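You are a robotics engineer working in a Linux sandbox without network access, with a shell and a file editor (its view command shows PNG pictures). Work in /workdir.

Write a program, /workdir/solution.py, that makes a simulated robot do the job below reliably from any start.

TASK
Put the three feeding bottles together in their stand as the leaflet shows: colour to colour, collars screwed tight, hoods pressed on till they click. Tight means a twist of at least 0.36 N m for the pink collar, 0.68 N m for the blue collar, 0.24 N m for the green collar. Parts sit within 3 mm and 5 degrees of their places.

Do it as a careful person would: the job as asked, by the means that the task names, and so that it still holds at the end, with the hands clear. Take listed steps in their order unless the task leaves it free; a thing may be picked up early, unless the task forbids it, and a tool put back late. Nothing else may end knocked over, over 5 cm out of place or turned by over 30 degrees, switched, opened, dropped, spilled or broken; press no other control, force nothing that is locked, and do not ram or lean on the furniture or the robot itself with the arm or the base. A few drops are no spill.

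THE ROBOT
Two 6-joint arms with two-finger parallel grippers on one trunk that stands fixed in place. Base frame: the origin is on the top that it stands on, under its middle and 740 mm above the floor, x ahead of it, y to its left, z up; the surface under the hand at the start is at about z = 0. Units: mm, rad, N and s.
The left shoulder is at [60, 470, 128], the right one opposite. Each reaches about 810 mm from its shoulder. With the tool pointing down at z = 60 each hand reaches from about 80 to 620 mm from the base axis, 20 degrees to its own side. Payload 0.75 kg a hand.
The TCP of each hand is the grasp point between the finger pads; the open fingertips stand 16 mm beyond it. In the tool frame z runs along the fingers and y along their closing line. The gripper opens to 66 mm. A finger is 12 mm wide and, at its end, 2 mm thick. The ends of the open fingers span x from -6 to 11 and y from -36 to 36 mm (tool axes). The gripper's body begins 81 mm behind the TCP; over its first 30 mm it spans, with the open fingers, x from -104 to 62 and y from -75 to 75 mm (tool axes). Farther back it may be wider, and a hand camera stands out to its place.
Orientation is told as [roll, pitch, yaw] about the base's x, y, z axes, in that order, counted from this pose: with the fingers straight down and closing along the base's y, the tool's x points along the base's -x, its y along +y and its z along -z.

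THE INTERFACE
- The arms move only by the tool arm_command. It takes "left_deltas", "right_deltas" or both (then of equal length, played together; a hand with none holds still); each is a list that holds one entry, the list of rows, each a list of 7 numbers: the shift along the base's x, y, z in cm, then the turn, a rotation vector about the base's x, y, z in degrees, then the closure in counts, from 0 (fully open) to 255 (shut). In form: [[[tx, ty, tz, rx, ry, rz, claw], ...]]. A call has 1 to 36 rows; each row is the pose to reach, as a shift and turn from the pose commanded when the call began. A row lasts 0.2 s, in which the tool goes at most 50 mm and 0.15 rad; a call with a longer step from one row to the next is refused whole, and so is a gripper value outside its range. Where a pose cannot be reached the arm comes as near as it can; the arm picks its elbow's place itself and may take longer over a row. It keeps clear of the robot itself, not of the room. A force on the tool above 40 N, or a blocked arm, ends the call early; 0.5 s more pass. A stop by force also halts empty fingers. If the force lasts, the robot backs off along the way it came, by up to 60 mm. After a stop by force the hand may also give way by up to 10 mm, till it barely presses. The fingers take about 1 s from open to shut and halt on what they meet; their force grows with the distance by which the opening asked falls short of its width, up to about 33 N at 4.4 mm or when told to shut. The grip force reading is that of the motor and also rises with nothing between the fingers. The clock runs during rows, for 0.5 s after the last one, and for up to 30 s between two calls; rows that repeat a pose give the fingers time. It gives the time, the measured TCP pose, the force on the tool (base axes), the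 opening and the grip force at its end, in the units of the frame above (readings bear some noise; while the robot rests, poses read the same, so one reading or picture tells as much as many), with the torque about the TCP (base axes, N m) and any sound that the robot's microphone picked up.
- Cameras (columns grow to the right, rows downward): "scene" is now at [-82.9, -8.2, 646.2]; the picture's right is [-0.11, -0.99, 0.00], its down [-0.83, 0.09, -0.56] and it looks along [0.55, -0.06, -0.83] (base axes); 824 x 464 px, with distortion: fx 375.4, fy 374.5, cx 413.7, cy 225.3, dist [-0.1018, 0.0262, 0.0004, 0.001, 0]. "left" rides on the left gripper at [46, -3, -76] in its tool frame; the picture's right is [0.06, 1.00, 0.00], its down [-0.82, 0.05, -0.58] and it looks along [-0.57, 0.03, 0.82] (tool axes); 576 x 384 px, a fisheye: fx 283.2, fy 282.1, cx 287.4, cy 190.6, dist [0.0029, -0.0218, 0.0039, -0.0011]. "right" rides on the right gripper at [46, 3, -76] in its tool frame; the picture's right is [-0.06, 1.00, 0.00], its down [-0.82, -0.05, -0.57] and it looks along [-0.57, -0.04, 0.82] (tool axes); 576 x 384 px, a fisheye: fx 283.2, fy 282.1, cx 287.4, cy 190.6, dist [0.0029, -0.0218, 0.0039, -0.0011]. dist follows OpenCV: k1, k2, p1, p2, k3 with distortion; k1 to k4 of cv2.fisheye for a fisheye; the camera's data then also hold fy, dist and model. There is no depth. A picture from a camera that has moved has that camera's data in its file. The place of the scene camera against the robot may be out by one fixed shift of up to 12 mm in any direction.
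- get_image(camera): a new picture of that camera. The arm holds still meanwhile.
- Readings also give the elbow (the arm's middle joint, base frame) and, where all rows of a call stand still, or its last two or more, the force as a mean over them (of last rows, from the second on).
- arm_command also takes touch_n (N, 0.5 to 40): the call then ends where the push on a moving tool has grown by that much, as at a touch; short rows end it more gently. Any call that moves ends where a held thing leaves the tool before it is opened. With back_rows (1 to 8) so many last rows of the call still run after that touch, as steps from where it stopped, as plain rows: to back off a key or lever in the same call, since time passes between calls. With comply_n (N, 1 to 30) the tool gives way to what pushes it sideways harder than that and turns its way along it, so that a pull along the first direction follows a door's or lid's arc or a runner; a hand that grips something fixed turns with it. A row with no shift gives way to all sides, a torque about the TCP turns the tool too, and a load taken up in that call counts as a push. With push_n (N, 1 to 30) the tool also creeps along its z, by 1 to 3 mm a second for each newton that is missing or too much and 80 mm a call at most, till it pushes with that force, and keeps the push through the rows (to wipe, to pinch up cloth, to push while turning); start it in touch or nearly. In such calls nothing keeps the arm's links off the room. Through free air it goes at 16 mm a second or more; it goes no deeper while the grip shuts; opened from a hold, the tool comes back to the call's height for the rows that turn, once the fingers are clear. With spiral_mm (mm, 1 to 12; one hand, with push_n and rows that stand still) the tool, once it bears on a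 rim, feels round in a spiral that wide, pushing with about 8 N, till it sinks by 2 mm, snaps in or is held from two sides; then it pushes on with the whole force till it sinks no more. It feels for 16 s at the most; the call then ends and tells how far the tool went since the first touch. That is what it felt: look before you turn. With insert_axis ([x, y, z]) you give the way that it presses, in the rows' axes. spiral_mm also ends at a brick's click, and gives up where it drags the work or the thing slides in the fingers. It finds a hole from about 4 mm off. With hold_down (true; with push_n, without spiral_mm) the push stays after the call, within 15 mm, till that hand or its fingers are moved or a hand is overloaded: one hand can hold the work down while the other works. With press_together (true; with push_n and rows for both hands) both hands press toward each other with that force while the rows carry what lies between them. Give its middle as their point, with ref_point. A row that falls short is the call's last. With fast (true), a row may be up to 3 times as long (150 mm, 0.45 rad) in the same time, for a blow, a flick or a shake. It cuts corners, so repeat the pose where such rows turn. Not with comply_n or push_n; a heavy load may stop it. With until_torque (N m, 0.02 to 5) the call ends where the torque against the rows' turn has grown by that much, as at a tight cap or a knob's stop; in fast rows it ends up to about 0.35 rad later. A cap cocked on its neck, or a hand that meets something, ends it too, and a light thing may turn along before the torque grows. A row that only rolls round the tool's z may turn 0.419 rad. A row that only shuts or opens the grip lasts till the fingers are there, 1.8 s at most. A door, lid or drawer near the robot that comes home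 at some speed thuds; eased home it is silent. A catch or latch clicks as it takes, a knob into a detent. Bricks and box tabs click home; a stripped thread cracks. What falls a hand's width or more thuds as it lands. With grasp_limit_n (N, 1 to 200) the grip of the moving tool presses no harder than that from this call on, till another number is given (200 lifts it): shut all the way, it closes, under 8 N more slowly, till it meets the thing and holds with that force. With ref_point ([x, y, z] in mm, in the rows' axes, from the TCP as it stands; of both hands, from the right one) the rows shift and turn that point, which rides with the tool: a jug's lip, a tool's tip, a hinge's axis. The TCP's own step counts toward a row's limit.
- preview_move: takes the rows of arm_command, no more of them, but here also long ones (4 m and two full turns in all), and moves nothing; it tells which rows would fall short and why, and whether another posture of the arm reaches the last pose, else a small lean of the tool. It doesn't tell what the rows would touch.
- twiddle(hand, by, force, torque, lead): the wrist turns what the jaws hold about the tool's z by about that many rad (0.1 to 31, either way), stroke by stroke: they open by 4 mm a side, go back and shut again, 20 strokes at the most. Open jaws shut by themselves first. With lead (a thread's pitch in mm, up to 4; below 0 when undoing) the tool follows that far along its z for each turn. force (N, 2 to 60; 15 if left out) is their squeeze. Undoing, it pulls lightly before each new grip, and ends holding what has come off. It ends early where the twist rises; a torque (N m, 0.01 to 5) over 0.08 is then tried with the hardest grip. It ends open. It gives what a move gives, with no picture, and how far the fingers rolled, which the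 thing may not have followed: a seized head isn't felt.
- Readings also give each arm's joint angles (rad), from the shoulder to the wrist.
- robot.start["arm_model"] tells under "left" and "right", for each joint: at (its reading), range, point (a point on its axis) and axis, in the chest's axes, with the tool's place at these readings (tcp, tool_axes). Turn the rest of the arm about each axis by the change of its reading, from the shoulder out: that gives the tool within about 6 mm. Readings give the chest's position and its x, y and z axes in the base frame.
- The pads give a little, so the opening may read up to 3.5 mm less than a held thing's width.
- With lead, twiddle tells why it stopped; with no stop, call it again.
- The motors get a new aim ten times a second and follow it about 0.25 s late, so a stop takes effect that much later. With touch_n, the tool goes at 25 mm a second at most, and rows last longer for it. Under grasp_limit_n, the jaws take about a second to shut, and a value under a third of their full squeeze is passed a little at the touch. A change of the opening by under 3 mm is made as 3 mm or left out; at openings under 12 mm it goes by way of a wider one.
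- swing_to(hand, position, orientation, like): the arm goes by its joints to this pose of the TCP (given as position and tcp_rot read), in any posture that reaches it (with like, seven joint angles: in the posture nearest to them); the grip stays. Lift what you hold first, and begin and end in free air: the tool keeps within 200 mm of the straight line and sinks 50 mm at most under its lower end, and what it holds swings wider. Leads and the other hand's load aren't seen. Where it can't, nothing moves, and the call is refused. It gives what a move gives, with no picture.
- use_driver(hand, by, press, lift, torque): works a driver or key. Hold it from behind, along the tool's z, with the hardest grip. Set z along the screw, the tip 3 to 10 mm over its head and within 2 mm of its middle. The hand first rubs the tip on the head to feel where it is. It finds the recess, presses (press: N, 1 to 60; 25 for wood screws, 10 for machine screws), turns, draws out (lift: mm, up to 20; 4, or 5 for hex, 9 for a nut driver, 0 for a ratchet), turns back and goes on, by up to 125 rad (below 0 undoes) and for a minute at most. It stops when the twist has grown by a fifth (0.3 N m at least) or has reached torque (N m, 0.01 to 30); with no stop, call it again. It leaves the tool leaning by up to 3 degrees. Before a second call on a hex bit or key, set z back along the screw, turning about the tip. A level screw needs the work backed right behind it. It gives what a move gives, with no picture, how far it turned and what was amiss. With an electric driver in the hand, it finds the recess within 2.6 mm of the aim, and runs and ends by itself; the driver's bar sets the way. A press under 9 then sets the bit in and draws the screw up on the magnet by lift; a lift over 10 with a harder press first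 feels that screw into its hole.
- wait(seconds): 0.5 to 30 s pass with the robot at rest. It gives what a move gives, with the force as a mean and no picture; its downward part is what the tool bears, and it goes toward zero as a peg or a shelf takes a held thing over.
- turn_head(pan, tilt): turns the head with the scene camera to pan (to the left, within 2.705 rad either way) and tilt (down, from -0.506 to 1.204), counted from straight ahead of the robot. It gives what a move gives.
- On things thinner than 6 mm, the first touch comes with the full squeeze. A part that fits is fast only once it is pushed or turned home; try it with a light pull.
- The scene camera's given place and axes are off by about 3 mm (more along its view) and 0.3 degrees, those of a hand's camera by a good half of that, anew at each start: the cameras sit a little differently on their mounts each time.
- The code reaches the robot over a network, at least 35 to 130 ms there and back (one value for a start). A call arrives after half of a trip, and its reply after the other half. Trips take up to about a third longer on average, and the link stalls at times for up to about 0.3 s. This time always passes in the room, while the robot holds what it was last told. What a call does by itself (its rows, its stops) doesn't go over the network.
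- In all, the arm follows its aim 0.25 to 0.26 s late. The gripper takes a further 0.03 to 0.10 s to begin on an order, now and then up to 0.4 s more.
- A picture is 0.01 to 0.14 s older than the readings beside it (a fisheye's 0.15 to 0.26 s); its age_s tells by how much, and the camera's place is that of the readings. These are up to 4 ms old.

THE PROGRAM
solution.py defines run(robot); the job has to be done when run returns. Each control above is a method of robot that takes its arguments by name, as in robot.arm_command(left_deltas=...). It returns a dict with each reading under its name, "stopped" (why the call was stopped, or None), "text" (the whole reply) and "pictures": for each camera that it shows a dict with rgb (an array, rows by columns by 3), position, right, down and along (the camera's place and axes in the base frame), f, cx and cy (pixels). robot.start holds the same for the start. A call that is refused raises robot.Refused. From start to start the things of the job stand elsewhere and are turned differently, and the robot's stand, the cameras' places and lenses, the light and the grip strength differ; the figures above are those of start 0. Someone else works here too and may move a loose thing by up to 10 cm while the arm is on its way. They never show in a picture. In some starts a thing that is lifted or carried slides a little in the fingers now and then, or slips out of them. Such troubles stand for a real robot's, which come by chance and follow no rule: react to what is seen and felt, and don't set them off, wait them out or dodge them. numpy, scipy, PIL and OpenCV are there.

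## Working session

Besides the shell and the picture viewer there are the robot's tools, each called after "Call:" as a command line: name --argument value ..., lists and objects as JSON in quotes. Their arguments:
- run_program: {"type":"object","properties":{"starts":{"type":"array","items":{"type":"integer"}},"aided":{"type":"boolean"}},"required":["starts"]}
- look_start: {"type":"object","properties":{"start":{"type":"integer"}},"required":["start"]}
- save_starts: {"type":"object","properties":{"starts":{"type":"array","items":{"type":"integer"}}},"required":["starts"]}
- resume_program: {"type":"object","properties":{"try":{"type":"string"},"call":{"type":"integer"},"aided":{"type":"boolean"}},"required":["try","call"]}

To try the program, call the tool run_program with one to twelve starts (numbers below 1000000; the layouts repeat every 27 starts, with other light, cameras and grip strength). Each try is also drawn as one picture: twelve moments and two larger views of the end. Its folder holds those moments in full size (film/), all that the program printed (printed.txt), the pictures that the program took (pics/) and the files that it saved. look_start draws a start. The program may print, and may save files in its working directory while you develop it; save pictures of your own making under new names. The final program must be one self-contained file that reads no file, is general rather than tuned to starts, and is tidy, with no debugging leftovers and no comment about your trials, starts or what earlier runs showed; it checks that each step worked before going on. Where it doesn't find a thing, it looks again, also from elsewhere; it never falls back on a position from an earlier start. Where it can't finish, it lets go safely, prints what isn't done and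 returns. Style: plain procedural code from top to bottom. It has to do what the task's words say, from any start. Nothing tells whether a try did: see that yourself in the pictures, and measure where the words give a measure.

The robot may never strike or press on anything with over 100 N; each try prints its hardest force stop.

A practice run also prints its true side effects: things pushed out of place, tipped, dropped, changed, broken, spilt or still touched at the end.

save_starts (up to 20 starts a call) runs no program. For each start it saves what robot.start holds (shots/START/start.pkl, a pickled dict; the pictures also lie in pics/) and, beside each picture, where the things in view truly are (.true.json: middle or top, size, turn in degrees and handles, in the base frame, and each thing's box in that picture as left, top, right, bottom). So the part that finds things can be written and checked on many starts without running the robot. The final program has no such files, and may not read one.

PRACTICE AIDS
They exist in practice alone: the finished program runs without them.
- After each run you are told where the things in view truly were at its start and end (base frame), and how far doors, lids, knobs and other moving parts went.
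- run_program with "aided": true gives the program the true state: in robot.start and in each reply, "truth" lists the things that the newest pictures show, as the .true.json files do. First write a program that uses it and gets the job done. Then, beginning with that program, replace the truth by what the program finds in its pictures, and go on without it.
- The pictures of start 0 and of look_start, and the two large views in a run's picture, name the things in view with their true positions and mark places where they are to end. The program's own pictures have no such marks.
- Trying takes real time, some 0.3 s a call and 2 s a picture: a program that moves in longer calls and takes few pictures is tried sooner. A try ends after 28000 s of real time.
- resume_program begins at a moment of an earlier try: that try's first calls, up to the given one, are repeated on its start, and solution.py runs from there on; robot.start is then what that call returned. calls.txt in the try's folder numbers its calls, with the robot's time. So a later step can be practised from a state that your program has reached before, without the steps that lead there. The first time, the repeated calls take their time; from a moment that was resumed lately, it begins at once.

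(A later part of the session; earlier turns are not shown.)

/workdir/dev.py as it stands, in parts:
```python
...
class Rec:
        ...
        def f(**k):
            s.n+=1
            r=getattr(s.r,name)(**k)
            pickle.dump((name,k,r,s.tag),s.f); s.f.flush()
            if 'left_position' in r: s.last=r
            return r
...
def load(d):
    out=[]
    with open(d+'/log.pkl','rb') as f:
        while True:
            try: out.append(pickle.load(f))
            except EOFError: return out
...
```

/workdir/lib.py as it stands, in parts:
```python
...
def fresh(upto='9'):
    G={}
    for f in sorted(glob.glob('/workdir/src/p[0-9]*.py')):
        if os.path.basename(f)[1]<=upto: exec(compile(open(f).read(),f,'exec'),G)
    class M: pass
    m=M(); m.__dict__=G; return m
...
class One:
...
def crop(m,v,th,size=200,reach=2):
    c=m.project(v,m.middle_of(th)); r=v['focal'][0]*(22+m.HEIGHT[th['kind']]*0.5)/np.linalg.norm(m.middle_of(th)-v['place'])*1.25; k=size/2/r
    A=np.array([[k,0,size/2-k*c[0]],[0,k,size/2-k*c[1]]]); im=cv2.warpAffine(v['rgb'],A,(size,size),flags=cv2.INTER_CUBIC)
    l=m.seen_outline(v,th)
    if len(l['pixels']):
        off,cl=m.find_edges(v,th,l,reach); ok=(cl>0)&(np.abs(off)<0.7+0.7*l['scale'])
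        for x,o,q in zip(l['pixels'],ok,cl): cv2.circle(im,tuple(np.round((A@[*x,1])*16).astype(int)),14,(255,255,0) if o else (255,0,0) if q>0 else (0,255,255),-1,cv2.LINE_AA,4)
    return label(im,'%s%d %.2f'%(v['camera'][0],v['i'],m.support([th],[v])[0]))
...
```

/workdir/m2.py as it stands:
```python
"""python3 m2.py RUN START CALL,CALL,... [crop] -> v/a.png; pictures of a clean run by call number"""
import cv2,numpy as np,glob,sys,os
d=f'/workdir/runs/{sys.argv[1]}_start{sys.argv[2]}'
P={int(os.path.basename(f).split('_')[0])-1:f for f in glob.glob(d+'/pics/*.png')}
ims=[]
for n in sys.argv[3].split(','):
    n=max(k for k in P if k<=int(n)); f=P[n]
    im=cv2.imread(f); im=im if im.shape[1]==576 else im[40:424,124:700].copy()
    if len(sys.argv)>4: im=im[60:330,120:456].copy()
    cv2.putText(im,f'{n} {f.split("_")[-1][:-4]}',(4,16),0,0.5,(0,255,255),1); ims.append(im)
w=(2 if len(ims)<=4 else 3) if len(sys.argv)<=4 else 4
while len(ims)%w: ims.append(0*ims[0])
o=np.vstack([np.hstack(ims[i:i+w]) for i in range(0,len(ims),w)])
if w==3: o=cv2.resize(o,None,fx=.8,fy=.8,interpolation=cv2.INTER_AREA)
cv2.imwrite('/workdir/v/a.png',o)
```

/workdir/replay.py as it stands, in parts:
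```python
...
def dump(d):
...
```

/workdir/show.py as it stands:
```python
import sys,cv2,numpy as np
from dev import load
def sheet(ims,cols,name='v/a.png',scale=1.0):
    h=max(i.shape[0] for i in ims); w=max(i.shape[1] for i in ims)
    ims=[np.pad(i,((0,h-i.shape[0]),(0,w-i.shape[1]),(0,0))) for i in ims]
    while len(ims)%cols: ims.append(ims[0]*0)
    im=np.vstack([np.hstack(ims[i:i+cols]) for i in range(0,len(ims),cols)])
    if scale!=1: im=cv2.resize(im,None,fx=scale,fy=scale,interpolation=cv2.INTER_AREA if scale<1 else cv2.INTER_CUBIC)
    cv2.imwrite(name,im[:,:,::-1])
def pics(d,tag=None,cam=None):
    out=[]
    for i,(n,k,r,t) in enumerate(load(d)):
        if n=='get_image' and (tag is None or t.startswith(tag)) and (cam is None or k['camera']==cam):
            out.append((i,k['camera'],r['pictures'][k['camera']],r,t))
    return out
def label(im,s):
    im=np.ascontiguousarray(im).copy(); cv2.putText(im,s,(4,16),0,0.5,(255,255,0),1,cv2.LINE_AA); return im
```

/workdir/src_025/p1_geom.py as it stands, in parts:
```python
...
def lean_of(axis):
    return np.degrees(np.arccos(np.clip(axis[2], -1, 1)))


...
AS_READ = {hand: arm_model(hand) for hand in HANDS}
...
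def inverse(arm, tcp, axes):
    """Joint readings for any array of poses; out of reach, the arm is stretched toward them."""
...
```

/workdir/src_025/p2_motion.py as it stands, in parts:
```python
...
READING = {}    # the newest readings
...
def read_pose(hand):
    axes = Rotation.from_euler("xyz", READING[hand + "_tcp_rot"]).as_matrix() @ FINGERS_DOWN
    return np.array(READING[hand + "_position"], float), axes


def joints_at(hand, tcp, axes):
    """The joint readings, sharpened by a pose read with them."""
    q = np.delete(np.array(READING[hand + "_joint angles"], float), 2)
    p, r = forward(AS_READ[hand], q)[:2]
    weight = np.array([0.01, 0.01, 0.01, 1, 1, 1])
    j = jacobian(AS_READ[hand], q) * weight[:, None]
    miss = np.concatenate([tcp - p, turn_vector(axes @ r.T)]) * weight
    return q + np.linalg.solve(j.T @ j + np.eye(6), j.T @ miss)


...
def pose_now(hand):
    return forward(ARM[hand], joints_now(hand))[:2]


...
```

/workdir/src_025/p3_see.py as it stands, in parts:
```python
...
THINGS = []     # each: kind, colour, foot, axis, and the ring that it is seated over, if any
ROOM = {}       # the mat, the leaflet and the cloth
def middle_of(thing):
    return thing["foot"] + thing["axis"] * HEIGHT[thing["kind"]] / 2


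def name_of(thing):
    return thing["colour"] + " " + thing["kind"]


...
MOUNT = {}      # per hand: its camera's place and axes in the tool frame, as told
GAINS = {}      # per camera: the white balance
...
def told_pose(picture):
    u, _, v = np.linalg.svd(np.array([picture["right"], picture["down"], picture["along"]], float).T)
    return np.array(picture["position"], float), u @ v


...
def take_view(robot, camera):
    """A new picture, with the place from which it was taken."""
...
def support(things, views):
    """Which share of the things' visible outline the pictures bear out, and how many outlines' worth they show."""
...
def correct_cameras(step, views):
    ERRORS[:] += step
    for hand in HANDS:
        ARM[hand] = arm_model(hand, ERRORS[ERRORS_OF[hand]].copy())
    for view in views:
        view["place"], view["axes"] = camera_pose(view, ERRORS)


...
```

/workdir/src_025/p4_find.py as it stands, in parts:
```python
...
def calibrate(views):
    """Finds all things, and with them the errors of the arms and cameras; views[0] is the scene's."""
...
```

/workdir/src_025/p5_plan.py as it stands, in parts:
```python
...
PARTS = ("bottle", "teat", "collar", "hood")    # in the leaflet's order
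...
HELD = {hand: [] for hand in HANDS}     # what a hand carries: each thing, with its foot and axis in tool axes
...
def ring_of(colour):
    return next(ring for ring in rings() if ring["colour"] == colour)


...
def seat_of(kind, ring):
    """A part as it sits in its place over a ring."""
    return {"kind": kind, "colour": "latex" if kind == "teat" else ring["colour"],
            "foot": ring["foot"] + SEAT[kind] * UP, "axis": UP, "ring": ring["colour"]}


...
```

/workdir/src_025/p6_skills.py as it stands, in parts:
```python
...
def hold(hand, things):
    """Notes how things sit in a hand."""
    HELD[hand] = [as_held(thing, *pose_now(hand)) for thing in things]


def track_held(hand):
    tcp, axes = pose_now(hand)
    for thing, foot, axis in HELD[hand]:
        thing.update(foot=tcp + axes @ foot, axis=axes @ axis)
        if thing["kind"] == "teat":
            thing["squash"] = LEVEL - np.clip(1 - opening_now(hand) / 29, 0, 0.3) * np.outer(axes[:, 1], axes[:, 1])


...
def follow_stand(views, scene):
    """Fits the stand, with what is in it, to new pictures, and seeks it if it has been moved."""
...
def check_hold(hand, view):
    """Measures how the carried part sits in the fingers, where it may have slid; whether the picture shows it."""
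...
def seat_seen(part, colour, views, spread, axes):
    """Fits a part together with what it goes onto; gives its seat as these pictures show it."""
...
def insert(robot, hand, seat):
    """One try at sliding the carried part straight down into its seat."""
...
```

View /workdir/v/a.png

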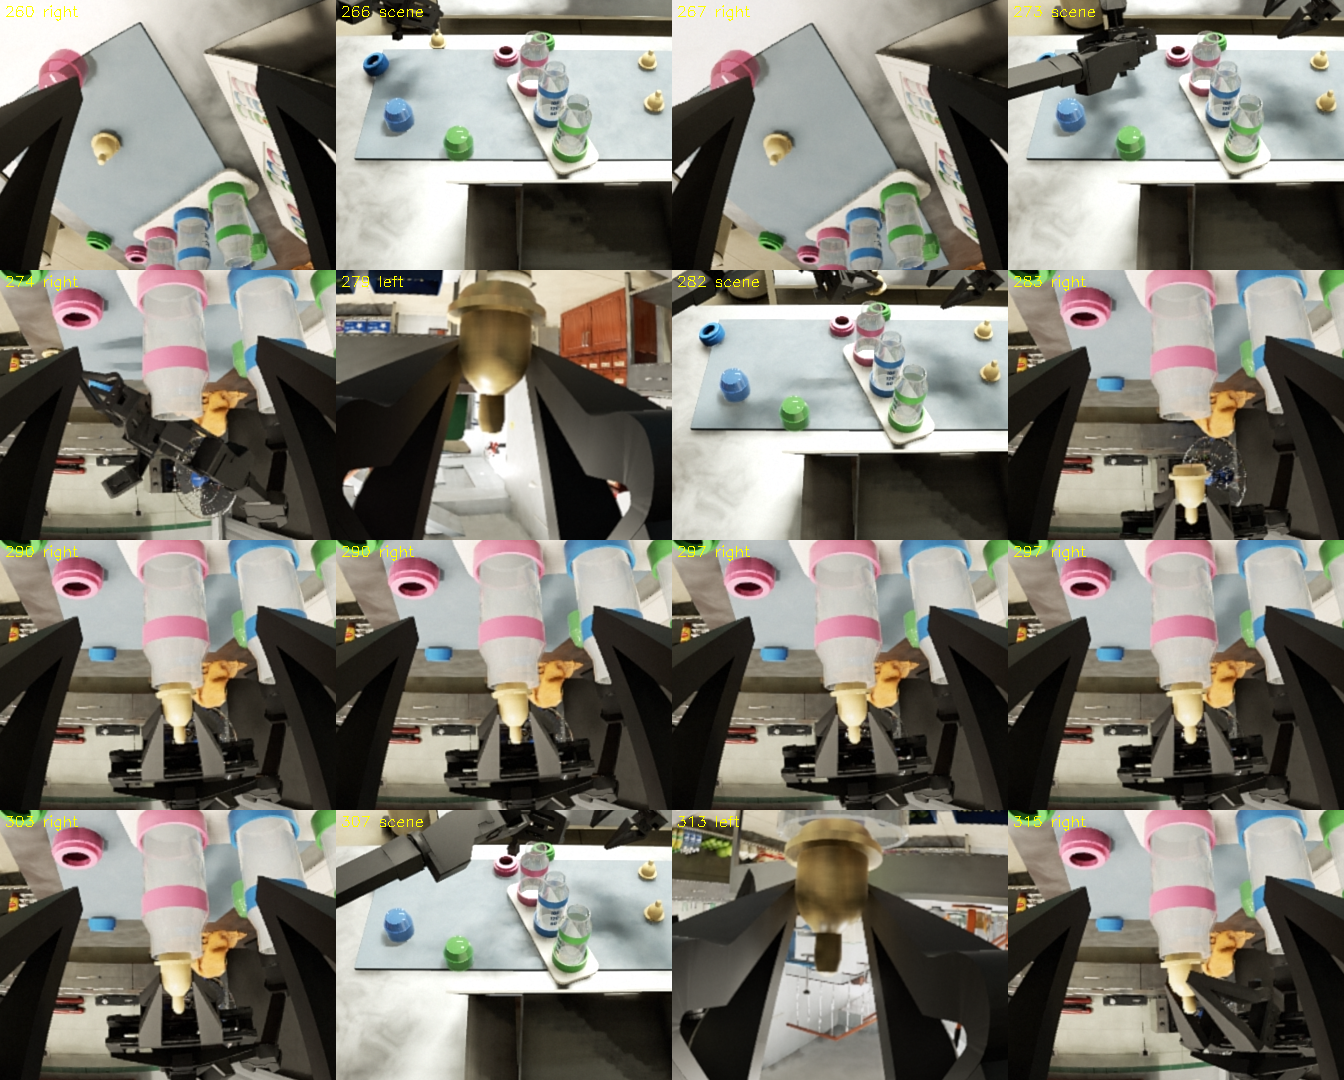

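```bash
cd /workdir && python3 m2.py 025 337 281,288,295,301,306,308,320,322,328,330,333,335,374,376,382,384 crop; cp v/a.png v/b.png; python3 m2.py 025 337 387,389,393,395,412,414,431,433,437,439,441,447,449,452,454,458 crop
```

```text
(no output)
```

View /workdir/v/b.png

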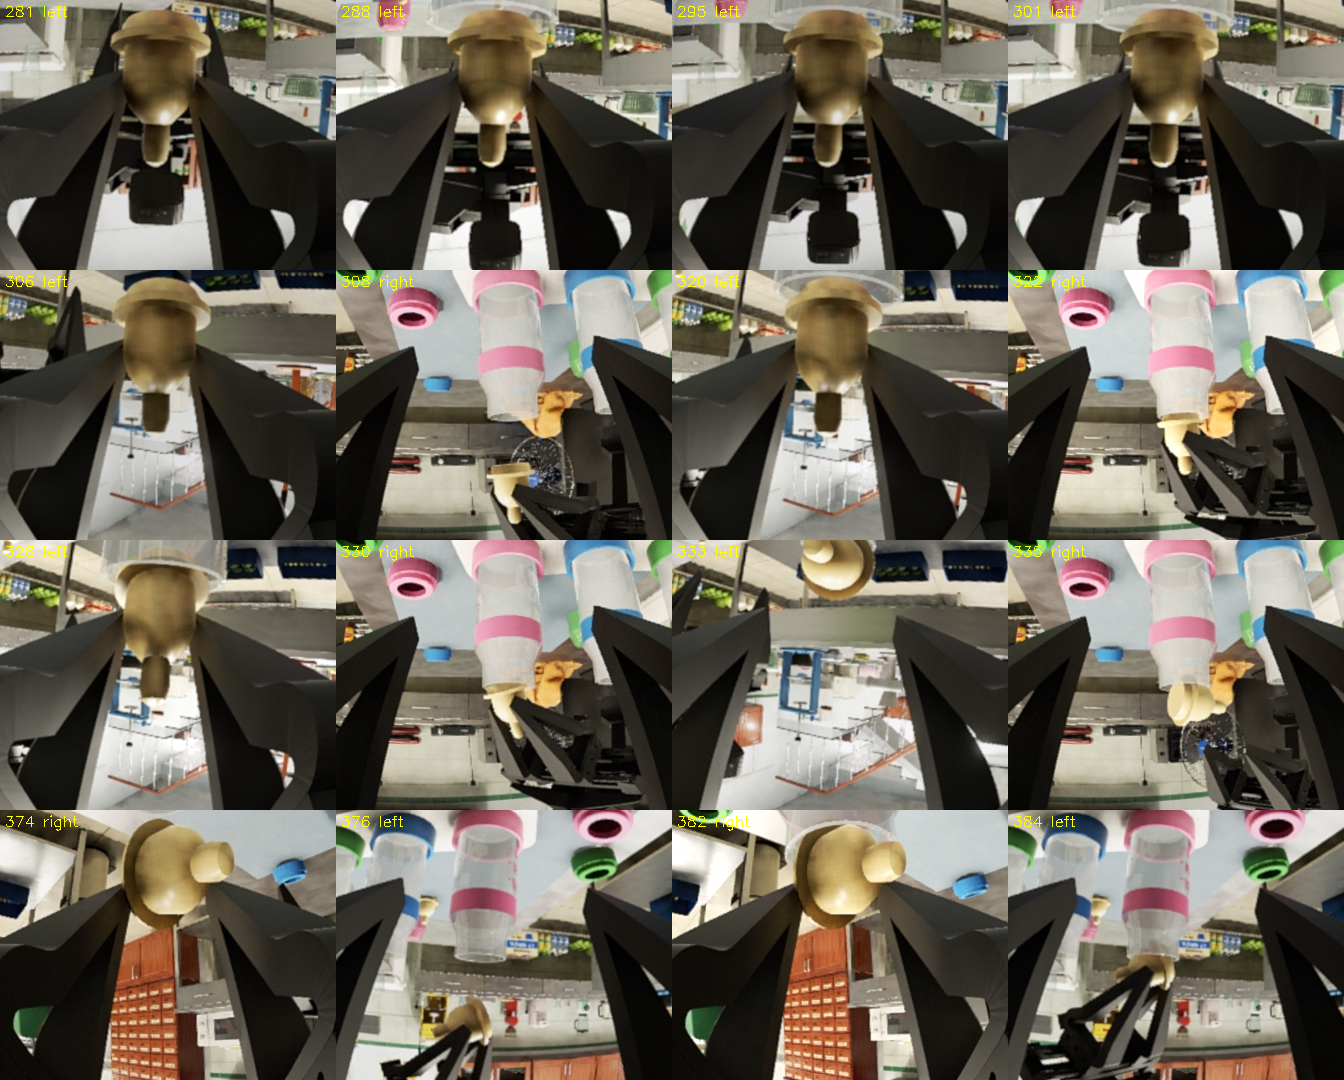

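View /workdir/v/a.png

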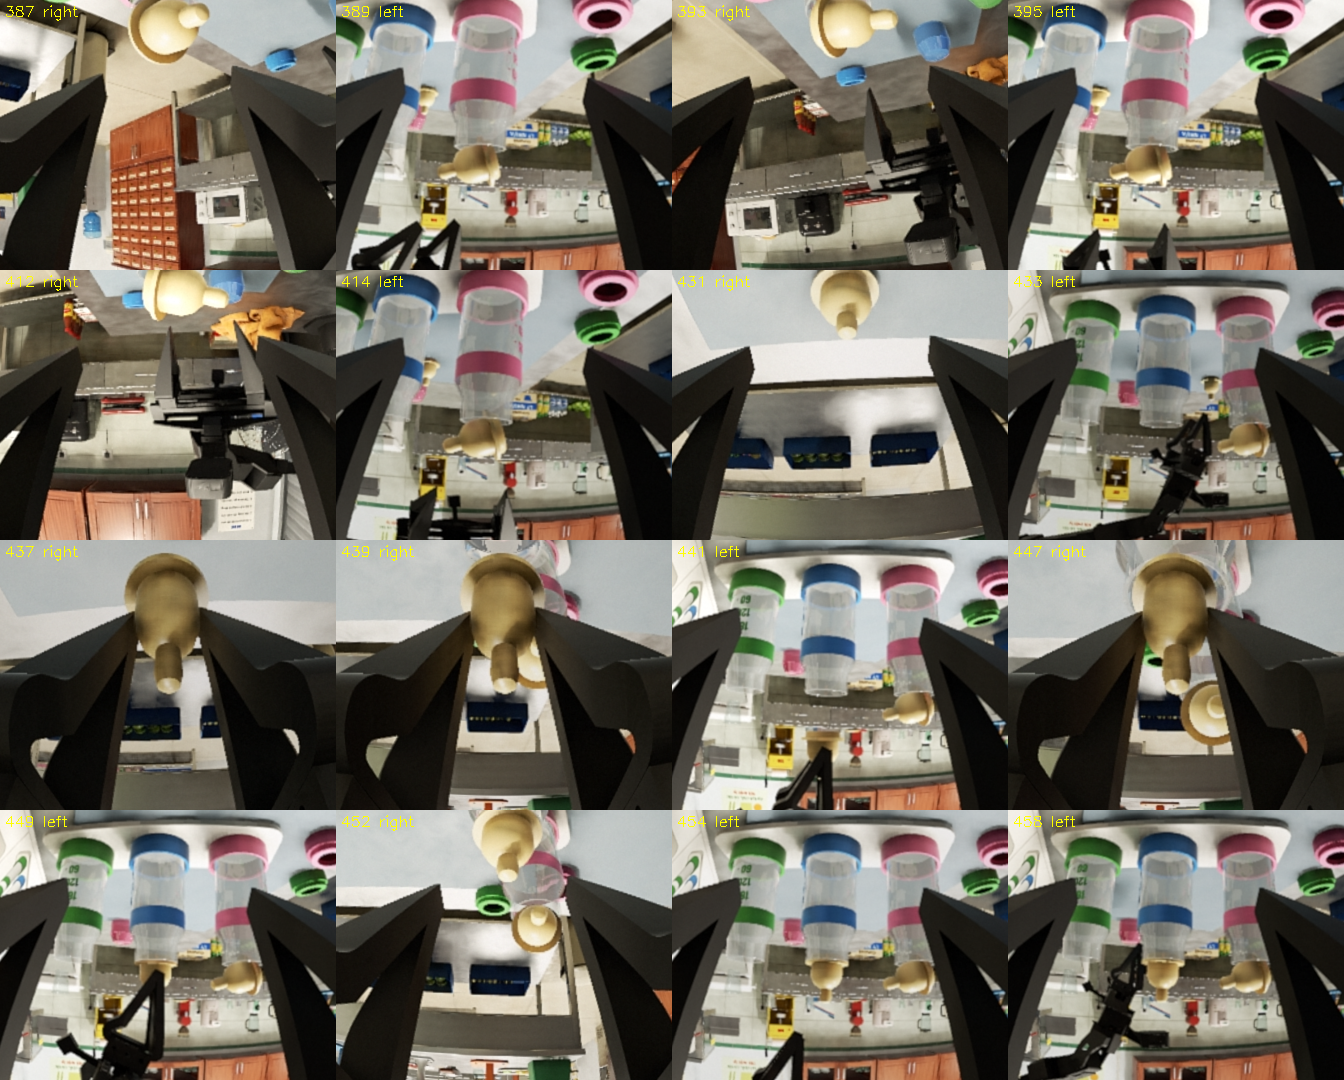

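```bash
cd /workdir && cat lib.py dev.py | head -90; cat t57.py; cat tracer.py
```

```text
import glob,sys,time,json,pickle,os
sys.path.insert(0,'/workdir')
def fresh(upto='9'):
    G={}
    for f in sorted(glob.glob('/workdir/src/p[0-9]*.py')):
        if os.path.basename(f)[1]<=upto: exec(compile(open(f).read(),f,'exec'),G)
    class M: pass
    m=M(); m.__dict__=G; return m
import numpy as np,cv2
from dev import load
from show import sheet,label
def start_truth(s):
    seen={}
    for c in ['scene','left','right']:
        for t in json.load(open(f'/workdir/shots/{s%27}/pics/000_{c}.true.json'))['things']: seen.setdefault((t['name'],tuple(t.get('centre',[0]))),t)
    return list(seen.values())
class One:
    def __init__(s,r): s.r=r
    def get_image(s,camera): return s.r
def log_views(m,L,lo=0,hi=10**9):
    V=[]; st=L[0][2]; m.READING.update(st)
    if not m.MOUNT:
      for h in m.HANDS:
        p,R=m.read_pose(h); cp,cR=m.told_pose(st['pictures'][h]); m.MOUNT[h]=((cp-p)@R,R.T@cR)
    for i,(n,k,r,t) in enumerate(L):
        if 'left_position' in r: m.READING.update(r)
        if n=='get_image' and lo<=i<=hi: v=m.take_view(One(r),k['camera']); v['i']=i; v['truth']=r.get('truth'); v['tag']=t; V.append(v)
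    return V
def draw(m,v,things=None,scale=1):
    im=cv2.resize(v['rgb'],None,fx=scale,fy=scale,interpolation=cv2.INTER_CUBIC)
    for th in (things if things is not None else m.THINGS):
        l=m.seen_outline(v,th)
        for x,c in zip(l['pixels'],l['coloured']): cv2.circle(im,tuple(np.round(((x+.5)*scale-.5)*16).astype(int)),8,(255,255,0) if c else (255,0,0),-1,cv2.LINE_AA,4)
    return im
def truth_points(T):
    out=[]
    for t in T:
        if 'size' not in t: continue
        n=t['name']; c=np.array(t['centre'],float)
        if n=='bottle stand':
            d=np.array([np.cos(np.radians(t['yaw'])),np.sin(np.radians(t['yaw'])),0])
            out+=[(col+' ring',c+85*k*d+[0,0,5],0) for k,col in((-1,'pink'),(0,'blue'),(1,'green'))]
        elif n.split()[-1] in('teat','collar','hood','bottle'): out.append((n.replace('feeding ',''),c,t['tilt']))
    return out
def compare(m,T,things=None):
    rows=[]
    for n,c,tilt in truth_points(T):
        cand=[t for t in (things or m.THINGS) if m.name_of(t)==n]
        if not cand: rows.append((n,None,None)); continue
        t=min(cand,key=lambda t:np.linalg.norm(m.middle_of(t)-c)); rows.append((n,m.middle_of(t)-c,m.lean_of(t['axis'])-tilt))
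    return rows
def restore(s,upto='9',hi=41):
    m=fresh(upto); E,T,R,G,M=pickle.load(open(f'/tmp/cal{s}.pkl','rb')); m.correct_cameras(E,[]); m.THINGS[:]=T; m.ROOM.update(R); m.GAINS.update(G); m.MOUNT.update(M); return m
def crop(m,v,th,size=200,reach=2):
    c=m.project(v,m.middle_of(th)); r=v['focal'][0]*(22+m.HEIGHT[th['kind']]*0.5)/np.linalg.norm(m.middle_of(th)-v['place'])*1.25; k=size/2/r
    A=np.array([[k,0,size/2-k*c[0]],[0,k,size/2-k*c[1]]]); im=cv2.warpAffine(v['rgb'],A,(size,size),flags=cv2.INTER_CUBIC)
    l=m.seen_outline(v,th)
    if len(l['pixels']):
        off,cl=m.find_edges(v,th,l,reach); ok=(cl>0)&(np.abs(off)<0.7+0.7*l['scale'])
        for x,o,q in zip(l['pixels'],ok,cl): cv2.circle(im,tuple(np.round((A@[*x,1])*16).astype(int)),14,(255,255,0) if o else (255,0,0) if q>0 else (0,255,255),-1,cv2.LINE_AA,4)
    return label(im,'%s%d %.2f'%(v['camera'][0],v['i'],m.support([th],[v])[0]))
def aligned(R,T):
    P=np.array([c for (n,c,_),r in zip(truth_points(T),R) if r[1] is not None]); E=np.array([r[1] for r in R if r[1] is not None]); ok=np.linalg.norm(E-np.median(E,0),axis=1)<10
    w=np.sum(((P-P[ok].mean(0))[:,0]*(E-E[ok].mean(0))[:,1]-(P-P[ok].mean(0))[:,1]*(E-E[ok].mean(0))[:,0])[ok])/np.sum((P-P[ok].mean(0))[ok,:2]**2)
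    f=lambda c:E[ok].mean(0)*[1,1,0]+np.cross([0,0,w],c-P[ok].mean(0))
    return f,np.degrees(w)
def true_things(m,T):
    out=[]
    for t in T:
        if 'size' not in t: continue
        n=t['name'].replace('feeding ',''); c=np.array(t['centre'],float)
        if n=='bottle stand':
            d=np.array([np.cos(np.radians(t['yaw'])),np.sin(np.radians(t['yaw'])),0])
            out+=[dict(kind='ring',colour=col,foot=np.append((c+85*k*d)[:2],c[2]-6),axis=np.array([0,0,1.]),ring=None) for k,col in((-1,'pink'),(0,'blue'),(1,'green'))]
        elif n.split()[-1] in('teat','collar','hood','bottle'):
            col,kind=n.split(); a=np.radians(t['tilt'])
            if t['tilt']>60: y=np.radians(t['yaw']); h=np.array([np.cos(y),np.sin(y),0])
            else:
                mt=[u for u in T if u['name']=='bottle mat'][0]; A=m.about(2,np.radians(mt['yaw']-90)); l=(c-mt['centre'])@A; k=int(np.argmax(np.abs(l[:2])-[150,350])); h=A[:,k]*np.sign(l[k])
            ax=h*np.sin(a)+[0,0,np.cos(a)]
            out.append(dict(kind=kind,colour=col,foot=c-ax*m.HEIGHT[kind]/2,axis=ax,ring=None))
    return out
def true_room(m,T):
    g=lambda n:[t for t in T if n in t['name']]; R={}
    mt=g('bottle mat')[0]; R['mat']=(np.array(mt['centre'][:2]+[0.]),m.about(2,np.radians(mt['yaw']-90)),np.array([150.,350,8]))
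    lf=g('leaflet')[0]; c=np.array(lf['centre'][:2]+[0.]); A=m.about(2,np.radians(lf['yaw']-90))
    R['leaflet']=(c+A@[18.5,0,133],A@m.about(1,np.radians(-30)),np.array([4,212,155])); R['easel']=(c+A@[-40,0,110],A,np.array([56,212,110]))
    R['cloth']=[[*s['centre'][:2],h/2,0,0,1,r,h/2] for s in g('shirt') for r,h in ((105,30),(85,75),(62,112))]
    return R
def from_ck(d,n):
import sys,re,glob
import numpy as np
# insertion attempts per part, and durations
for d in sorted(glob.glob('runs/%s_start*'%sys.argv[1])):
    L=open(d+'/out.txt').read().split('\n'); rows=[]
    for l in L:
        q=re.search(r'(\d+) +put_in +(\w+) <(\w+) (\w+)',l)
        if q: rows.append([q.group(4),0,int(q.group(1)),0])
        if rows and not rows[-1][3]:
            if 'seat_seen' in l: rows[-1][1]+=1
            q=re.search(r'(\d+) +check_seated',l)
            if q: rows[-1][3]=int(q.group(1))
    print(d[-2:],' '.join('%s%d'%(k[0],n-2) for k,n,a,b in rows if k!='hood'),'| aside',sum('move_aside' in l for l in L),'find_again',sum('find_again' in l for l in L),'look_around',sum('look_around ->' in l for l in L))
"""Development only: logs calls and steps of the program, with comparison to the truth when aided."""
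import sys,os,pickle,time,traceback,numpy as np
np.set_printoptions(precision=1,suppress=True,linewidth=200,floatmode='fixed')
STATE='THINGS ROOM ERRORS GAINS MOUNT COMMAND CLAW SLIDING TRIM HELD READING ADRIFT NOT_FOUND CHANCE MISFIRES'.split()
KNOWN={'stops so far','stopped','text','clock','truth','pictures','arm_model','heard','chest position','chest axes','head pan, tilt'}
VARIANTS=[]
class Rec:
    def __init__(s,robot,n=0):
        s.r=robot; s.start=robot.start; s.Refused=robot.Refused; s.n=n; s.f=open('log.pkl','wb'); s.truth={}; s.clock=0
        pickle.dump(('start',{},robot.start,n),s.f)
    def __getattr__(s,name):
        def f(**k):
            s.n+=1
            try: r=getattr(s.r,name)(**k)
            except s.Refused as e:
                pickle.dump((name,k,{'refused':str(e)},s.n),s.f); print('      ? %d refused %s %s'%(s.n,name,str(e)[:200])); raise
            odd=[k for k in r if k not in KNOWN and not k.startswith(('stopped in','left_','right_','taken','left joints allow','right joints allow'))]
            if odd or 'out of reach' in r.get('text',''): print('      ? %d %s %s'%(s.n,name,[(k,str(r[k])[:150]) for k in odd]),[l[:200] for l in r.get('text','').split('\n') if 'reach' in l])
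            q=dict(r,text=r.get('text','') if r.get('stopped') or r.get('heard') or odd else '',pictures={c:{a:b for a,b in p.items() if a!='rgb'} for c,p in r.get('pictures',{}).items()})
            pickle.dump((name,k,q,s.n),s.f); s.f.flush()
            s.clock=r.get('clock',s.clock)
            if name=='get_image':
                for t in r.get('truth') or []:
                    if 'size' in t: s.truth.setdefault(t['name'],[]); s.truth[t['name']]=[(n,u) for n,u in s.truth[t['name']] if n>s.n-3]+[(s.n,t)]
            if r.get('stopped') or r.get('heard'): print('      ! %d %s | %s'%(s.n,r.get('stopped'),r.get('heard')))
            return r
        return f
def install(G):
    R={'depth':0}
    def true_of(t,fresh=4):
        r=R['r']
        if t['kind']=='ring':
            c=r.truth.get('bottle stand')
            if not c: return ''
            u=c[-1][1]; d=np.array([np.cos(np.radians(u['yaw'])),np.sin(np.radians(u['yaw'])),0]); k=['pink','blue','green'].index(t['colour'])-1
            return ' err %s'%(t['foot']-(np.array(u['centre'])+85*k*d-[0,0,6]))
        c=[u for n,u in r.truth.get(G['name_of'](t).replace('bottle','feeding bottle'),[]) if n>r.n-fresh]
        if not c: return ''
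        m=G['middle_of'](t); u=min(c,key=lambda u:np.linalg.norm(m-u['centre']))
        return ' err %s true z %.0f tilt %s yaw %.0f'%(m-u['centre'],u['centre'][2],u['tilt'],u['yaw'])
    def show(a):
        if isinstance(a,dict) and 'kind' in a: return '<%s %s %.0f°%s>'%(G['name_of'](a),a['foot'],G['lean_of'](a['axis']),' in '+a['ring'] if a['ring'] else '')
        if isinstance(a,dict) and 'turner' in a: return 'plan(%s tilt %d first %.0f stroke %d hold h%d tilt %.0f merit %.0f)'%(a['turner'],a['tilt'],a['first'],a['stroke'],a['hold_height'],G['lean_of'](-a['hold_axes'][:,2]),a['hold_merit'])
        if isinstance(a,np.ndarray) and a.shape==(3,3): return 'axes(tilt %.0f head %.0f)'%(G['lean_of'](-a[:,2]),np.degrees(np.arctan2(-a[0,1],a[1,1])))
        if isinstance(a,(list,tuple)) and a and isinstance(a[0],dict): return '[views]' if 'rgb' in a[0] else ' '.join(map(show,a))
        if isinstance(a,dict): return '{}'
        if isinstance(a,(float,np.floating)): return '%.2f'%a
        if callable(a) and not isinstance(a,Rec): return a.__name__
        return '' if isinstance(a,Rec) else str(a)
    def say(*a): print('%4d %5.0f'%(R['r'].n,R['r'].clock),' '*R['depth'],*a,flush=True)
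    def wrap(name,before=True,after=None):
        f=G.get(name)
        if f is None: return
        def g(*a,**k):
            if before: say(name,*[show(x) for x in a])
            R['depth']+=1; t=time.process_time()
            try: r=f(*a,**k)
            except Exception as e:
                if after and not before: say(name,'X',after(None,*a))
                raise
            finally: R['depth']-=1
            if after:
                s=after(r,*a)
                if s: say(name,'->',s,'(cpu %.0f)'%(time.process_time()-t) if time.process_time()-t>4 else '')
            return r
        g.__name__=name; G[name]=g
    RD=G['READING']
    F=lambda h:'F %s w %.1f'%(np.array(RD[h+'_force']),RD[h+'_width'])
    def all_things(r,*a): return 'missing %s\n'%G['missing']()+'\n'.join('            '+show(t)+true_of(t,99) for t in G['THINGS'])
    for n in 'transfer carry_stand screw_collar press_hood put_back move_aside pick_up put_down put_in'.split(): wrap(n)
    wrap('calibrate',False,all_things); wrap('look_around',True,all_things)
    wrap('best_stand_place',False,lambda r,d:show(r) if r else 'none')
    wrap('search',False,lambda r,*a:'missing %s'%G['missing']())
    wrap('refit',False,lambda r,p,v:show(p)+true_of(p)+' sup %.2f'%G['support']([p],v[:1])[0])
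    wrap('check_hold',False,lambda r,h,v:(lambda p,f,a:'%s in tool %s %s sup %.2f w %.1f'%(show(p)+true_of(p),f,a*57.3,G['support']([p],[v])[0],RD[h+'_width']))(*G['HELD'][h][0]) if G['HELD'][h] else '')
    wrap('settle',False,lambda r,rb,h,*a:'%s %s'%(r,F(h)))
    wrap('lower',False,lambda r,rb,h,g,ht:'%s (aim %.0f) off %s %s'%(show(r),ht,(G['HELD'][h][0][0]['foot']-g['foot'])[:2],F(h)) if G['HELD'][h] else '')
    wrap('wiggle',False,lambda r,rb,h,g,*a:'%s off %s %s'%(show(r),(G['HELD'][h][0][0]['foot']-g['foot'])[:2],F(h)))
    wrap('seat_seen',False,lambda r,p,c,v,*a:'' if r is None else 'off %s lean %.1f seat-nominal %s sup %s%s'%(p['foot']-r['foot'],G['lean_of'](p['axis']),r['foot']-G['seat_of'](p['kind'],G['ring_of'](c))['foot'],' '.join('%.2f/%.1f'%G['support']([p],[u]) for u in v),true_of(p)))
    wrap('command_anew',False,lambda r,rb,h,q:'%s off %s'%(h,G['pose_now'](h)[0]-G['forward'](G['ARM'][h],q)[0]))
    wrap('watching_joints',False,lambda r,h,*a:'none' if r is None else '' if np.abs(r-G['joints_now'](h)).max()<0.03 else '%s %s %s'%(h,G['forward'](G['ARM'][h],r)[0],show(G['forward'](G['ARM'][h],r)[1])))
    wrap('find_again',False,lambda r,p,v:show(p)+' => '+(show(r)+true_of(r) if r else 'none'))
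    wrap('ease',False,lambda r,rb,h,p,t,a:'miss %s turn %.1f %s'%(t-G['point_now'](h,p),np.degrees(np.linalg.norm(G['turn_vector'](a@G['pose_now'](h)[1].T))),F(h)))
    wrap('pressing_pose',False,lambda r,*a:'%s %s'%(r[0],show(r[2])) if r else '')
    drive=G['drive']
    def traced_drive(robot,commands,*a,**k):
        r=drive(robot,commands,*a,**k); f=sys._getframe(1)
        if f.f_code.co_name=='press_hood': h=f.f_locals['hand']; say('push',f.f_locals['push'],'tip',G['point_now'](h,G['FINGER_END'])-f.f_locals['top'],F(h))
        return r
    G['drive']=traced_drive
    hook_on=G['hook_on']; STD={k:G[k] for k in G if k.startswith('HOOK_')}
    def hook_trials(robot,hand,seat,attempt):
        part=G['HELD'][hand][0][0]; variants=[{}]
        if VARIANTS and not part.get('trials'):
            part['trials']=True; k=R['v']=R.get('v',int(RD['left_position'][0]*10))+1
            variants=[VARIANTS[(k+i)%len(VARIANTS)] for i in range(3)]+[{}]
        for i,v in enumerate(variants):
            G.update(STD); G.update(v); say('hook_on',v,'attempt',attempt); R['depth']+=1
            try: hook_on(robot,hand,seat,attempt+(i%2 if v else 0))
            finally: R['depth']-=1; G.update(STD)
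            G['track_held'](hand); say('hooked',v,'height %.1f'%(part['foot'][2]-seat['foot'][2]))
            if G['heard_click']() or i==len(variants)-1: return
            seat=G['sight'](robot,hand,seat)
            if not G['is_lined_up'](part,seat): return
            G['lift'](robot,hand,12)
    G['hook_on']=hook_trials
    attempt=G['attempt']
    def noting(robot,step,*a):
        def f(robot,*a):
            try: step(robot,*a)
            except (G['Setback'],robot.Refused): raise
            except Exception: print('BUG',traceback.format_exc()); raise
        return attempt(robot,f,*a)
    G['attempt']=noting
    G['TIME_ALLOWED']=G.get('LIMIT',1350)
    wrap('close_on',False,lambda r,rb,h,k,s:'%s %s %s'%(h,k,F(h)) if k!='collar' or abs(RD[h+'_width']-54.3)>1 else '')
    wrap('check_seated',False,lambda r,p,g,v:str(r))
    wrap('follow_stand',False,lambda r,v,s:(lambda x:' '.join(true_of(t) for t in G['rings']()[::2]) if x else '')(R['r'].truth and len(G['rings']())==3 and not any(t['kind']=='ring' for t in G['carried']())))
    def stroke(r,rb,plan,c):
        h=plan['turner']; o=G['OTHER'][h]
        return 'turned %.0f head %.0f/%s own %.2f hold %.2f wary %s z %.1f %s hold %s'%(c['turned'],G['heading_now'](h,plan['first']),show(r),G['twist_on'](h,c),G['twist_on'](o,c),c.get('wary'),(G['pose_now'](h)[0]+G['pose_now'](h)[1]@G['GRIP_POINT'])[2],F(h),F(o))
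    wrap('screw_stroke',False,stroke)
    persist=G['persist']
    def checkpointed(robot,step,*a):
        if R.get('saved')!=R['r'].n:
            R['saved']=R['r'].n; RD.pop('pictures',None); pickle.dump({k:G[k] for k in STATE},open('ck%04d.pkl'%R['r'].n,'wb'))
        return persist(robot,step,*a)
    G['persist']=checkpointed
    run=G['run']
    def traced(robot):
        out=sys.stdout; sys.stdout=open('out.txt','w'); n=0
        if os.path.exists('/workdir/resume.txt'):
            path=open('/workdir/resume.txt').read().strip(); n=int(path[-8:-4])
            for k,v in pickle.load(open(path,'rb')).items():
                if k=='ERRORS': G['correct_cameras'](v,[])
                elif isinstance(v,list): G[k][:]=v
                elif isinstance(v,(dict,set)): G[k].update(v)
                else: G[k]=v
            G['survey']=lambda robot:None
        R['r']=r=Rec(robot,n)
        try: run(r)
        except Exception: traceback.print_exc(file=sys.stdout); print('CRASH',traceback.format_exc().split('\n')[-2],file=out)
        say('END',G['left_to_do']())
        sys.stdout.close(); sys.stdout=out
        print('setbacks',open('out.txt').read().count('Setback:'),'bugs',open('out.txt').read().count('BUG'),'undone',len(G['left_to_do']()))
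    G['run']=traced
```

```bash
cd /workdir && cat > clean.py <<'E'
"""Views of a clean run, rebuilt from its pictures."""
from lib import *
from scipy.spatial.transform import Rotation
def files(d):
    return sorted([(int(os.path.basename(f).split('_')[0])-1,os.path.basename(f).split('_')[1][:-4],f) for f in glob.glob(d+'/pics/*.png')])
def pic(f):
    j=json.load(open(f[:-4]+'.json')); j['rgb']=cv2.imread(f)[...,::-1]; j.setdefault('model','pinhole'); return j
def set_hand(m,h,j,w=66):
    p,R=m.told_pose(j); A=R@m.MOUNT[h][1].T; tcp=p-A@m.MOUNT[h][0]; q=m.inverse(m.AS_READ[h],tcp,A)
    m.READING.update({h+'_position':tcp,h+'_tcp_rot':Rotation.from_matrix(A@m.FINGERS_DOWN).as_euler('xyz'),h+'_joint angles':np.insert(q,2,0),h+'_width':w})
def view(m,F,n,widths={}):
    for h in m.HANDS:
        k=min((x for x in F if x[1]==h),key=lambda x:abs(x[0]-n)); set_hand(m,h,json.load(open(k[2][:-4]+'.json')),widths.get(h,66))
    k=[x for x in F if x[0]==n][0]; v=m.take_view(One({'pictures':{k[1]:pic(k[2])}}),k[1]); v['i']=n; return v
def open_run(d):
    m=fresh(); F=files(d); m.MOUNT.update(pickle.load(open(sorted(glob.glob('/workdir/runs/024_start54/ck*.pkl'))[0],'rb'))['MOUNT'])
    c='/tmp/clean_'+os.path.basename(d)+'.pkl'
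    if not os.path.exists(c):
        V=[view(m,F,x[0]) for x in F if x[0]>=0][:0]+[view(m,F,x[0]) for x in [x for x in F if x[0]>=0][:20]]
        m.calibrate(V); pickle.dump((m.ERRORS,m.THINGS,m.ROOM,m.GAINS),open(c,'wb'))
        m=fresh(); m.MOUNT.update(pickle.load(open(sorted(glob.glob('/workdir/runs/024_start54/ck*.pkl'))[0],'rb'))['MOUNT'])
    E,T,R,G=pickle.load(open(c,'rb')); m.correct_cameras(E,[]); m.THINGS[:]=T; m.ROOM.update(R); m.GAINS.update(G)
    return m,F
def put_stand(m,centres,upto):
    for col,c in centres.items():
        r=[t for t in m.THINGS if t['kind']=='ring' and t['colour']==col][0]; r['foot']=np.array([*c,18.])
        for kind in m.PARTS[:upto[col]]:
            old=[t for t in m.THINGS if t['kind']==kind and not t['ring'] and t['colour'] in (col,'latex')][0]; old.update(m.seat_of(kind,r))
E
sed -i 's/V=\[view(m,F,x\[0\]) for x in F if x\[0\]>=0\]\[:0\]+/V=/' clean.py
cat > t60.py <<'E'
from clean import *
np.set_printoptions(precision=1,suppress=True,linewidth=200,floatmode='fixed')
m,F=open_run('/workdir/runs/025_start337')
for t in m.THINGS: print(m.name_of(t),m.middle_of(t),'%.0f'%m.lean_of(t['axis']))
put_stand(m,{'pink':(528,-55),'blue':(449,-87),'green':(371,-118)},{'pink':1,'blue':1,'green':1})
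teat=max([t for t in m.THINGS if t['kind']=='teat'],key=lambda t:t['foot'][1])
ims=[]
for n in (281,288,295,301,306,313,320,328):
    W={'left':23}; V=[view(m,F,n+k,W) for k in range(3)]; V[1]['play']=V[2]['play']=2.5
    tcp,A=m.pose_now('left')
    if n==281:
        teat.update(axis=m.UP,foot=tcp+A@m.GRIP_POINT-23.5*m.UP); m.hold('left',[teat])
    m.track_held('left'); m.follow_stand(V,V[1]); ok=m.check_hold('left',V[0])
    a=m.HELD['left'][0]; s0=m.support([teat],V[:1])[0]
    seat=m.seat_seen(teat,'pink',V,m.HELD_SPREAD,A); m.hold('left',[teat]); b=m.HELD['left'][0]
    print(n,'tilt %.0f head %.0f'%(m.lean_of(-A[:,2]),np.degrees(np.arctan2(-A[0,1],A[1,1]))),'in tool',a[1],a[2]*57.3,'%.2f'%s0,'|',b[1],b[2]*57.3,'off',teat['foot']-seat['foot'],'lean',teat['axis'][:2]*57.3,'seat-nom',seat['foot']-m.seat_of('teat',m.ring_of('pink'))['foot'],' '.join('%.2f/%.1f'%m.support([teat],[u]) for u in V))
    ims+=[crop(m,V[0],teat,300),crop(m,V[2],teat,300)]
cv2.imwrite('v/a.png',np.vstack([np.hstack(ims[i:i+4]) for i in range(0,16,4)])[...,::-1])
E
python3 t60.py
```

```text
pink ring [ 468.1 -157.5   28.6] 1
pink collar [622.4  -3.2  19.5] 1
pink hood [ 458.5 -419.2   32.0] 5
blue hood [444.5 205.0  32.2] 0
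blue collar [598.0 281.3  18.9] 17
blue bottle [ 365.7 -362.3   70.8] 0
blue ring [469.0 -72.5  29.3] 1
green hood [376.0  85.0  32.0] 0
green collar [668.2 -87.0  17.1] 11
green bottle [ 648.1 -171.1   70.7] 0
green ring [469.6  13.0  29.1] 0
latex teat [ 602.5 -314.0   31.0] 0
latex teat [354.7 -92.4  30.7] 0
pink bottle [408.4 389.1  28.3] 90
latex teat [680.5 152.4  23.0] 5
281 tilt 65 head -75 in tool [25.7  0.9 17.8] [-50.7   0.6 -26.6] 0.72 | [25.2  1.0 18.8] [-49.7   0.4 -28.6] off [ 0.4 -3.8 45.3] lean [-1.5  4.3] seat-nom [2.1 0.1 0.8] 0.72/0.7 0.57/0.2 0.64/0.6
288 tilt 62 head -75 in tool [19.1  1.2 24.8] [-33.1   0.1 -46.8] 0.66 | [19.3  1.2 24.5] [-32.7  -0.2 -47.0] off [  4.4 -10.5   7.5] lean [-8.8 24.3] seat-nom [ 1.6 -0.6  1.2] 0.65/0.6 0.50/0.2 0.31/0.7
295 tilt 65 head -76 in tool [25.5  1.3 16.7] [-49.9  -0.1 -28.2] 0.63 | [25.3  1.1 17.3] [-49.6  -0.2 -28.6] off [ 0.2 -3.3  4.7] lean [-3.2  4.0] seat-nom [ 1.9 -2.4  1.6] 0.57/0.6 0.64/0.1 0.51/0.8
301 tilt 64 head -75 in tool [25.3  1.3 17.4] [-49.2  -0.3 -29.4] 0.55 | [25.0  1.3 18.3] [-48.3  -0.4 -30.8] off [ 2.9 -6.3  5.2] lean [-3.2  6.1] seat-nom [ 1.8 -2.2  0.1] 0.63/0.6 0.58/0.1 0.52/0.8
306 tilt 58 head -30 in tool [24.8  1.4 19.5] [-47.8  -0.3 -31.5] 0.77 | [24.4  1.3 20.3] [-46.9  -0.3 -33.0] off [ 5.1 -2.6 43.1] lean [-3.4  1.3] seat-nom [ 2.3 -0.4  0.4] 0.77/0.9 0.00/0.0 0.46/0.7
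313 tilt 61 head -31 in tool [24.0  1.4 20.5] [-46.7  -0.4 -33.1] 0.76 | [24.1  1.3 20.4] [-46.7  -0.3 -33.2] off [ 3.0 -4.5  5.7] lean [-5.8  2.6] seat-nom [ 2.9 -0.1 -0.3] 0.75/0.7 0.00/0.0 0.33/0.7
320 tilt 58 head -31 in tool [23.8  1.5 20.9] [-46.2  -0.5 -33.8] 0.68 | [23.5  1.5 21.0] [-45.2  -0.6 -35.2] off [ 3.7 -3.4  5.6] lean [-4.6  2.8] seat-nom [ 4.3  0.0 -0.1] 0.67/0.7 0.00/0.0 0.34/0.7
328 tilt 56 head -30 in tool [22.6  1.5 22.7] [-45.3  -0.9 -35.1] 0.60 | [21.7  1.7 23.5] [-41.6  -1.5 -39.3] off [ 4.5 -2.9  1.3] lean [-8.2  4.4] seat-nom [ 5.6 -1.0  0.3] 0.59/0.7 0.00/0.0 0.39/0.6
```

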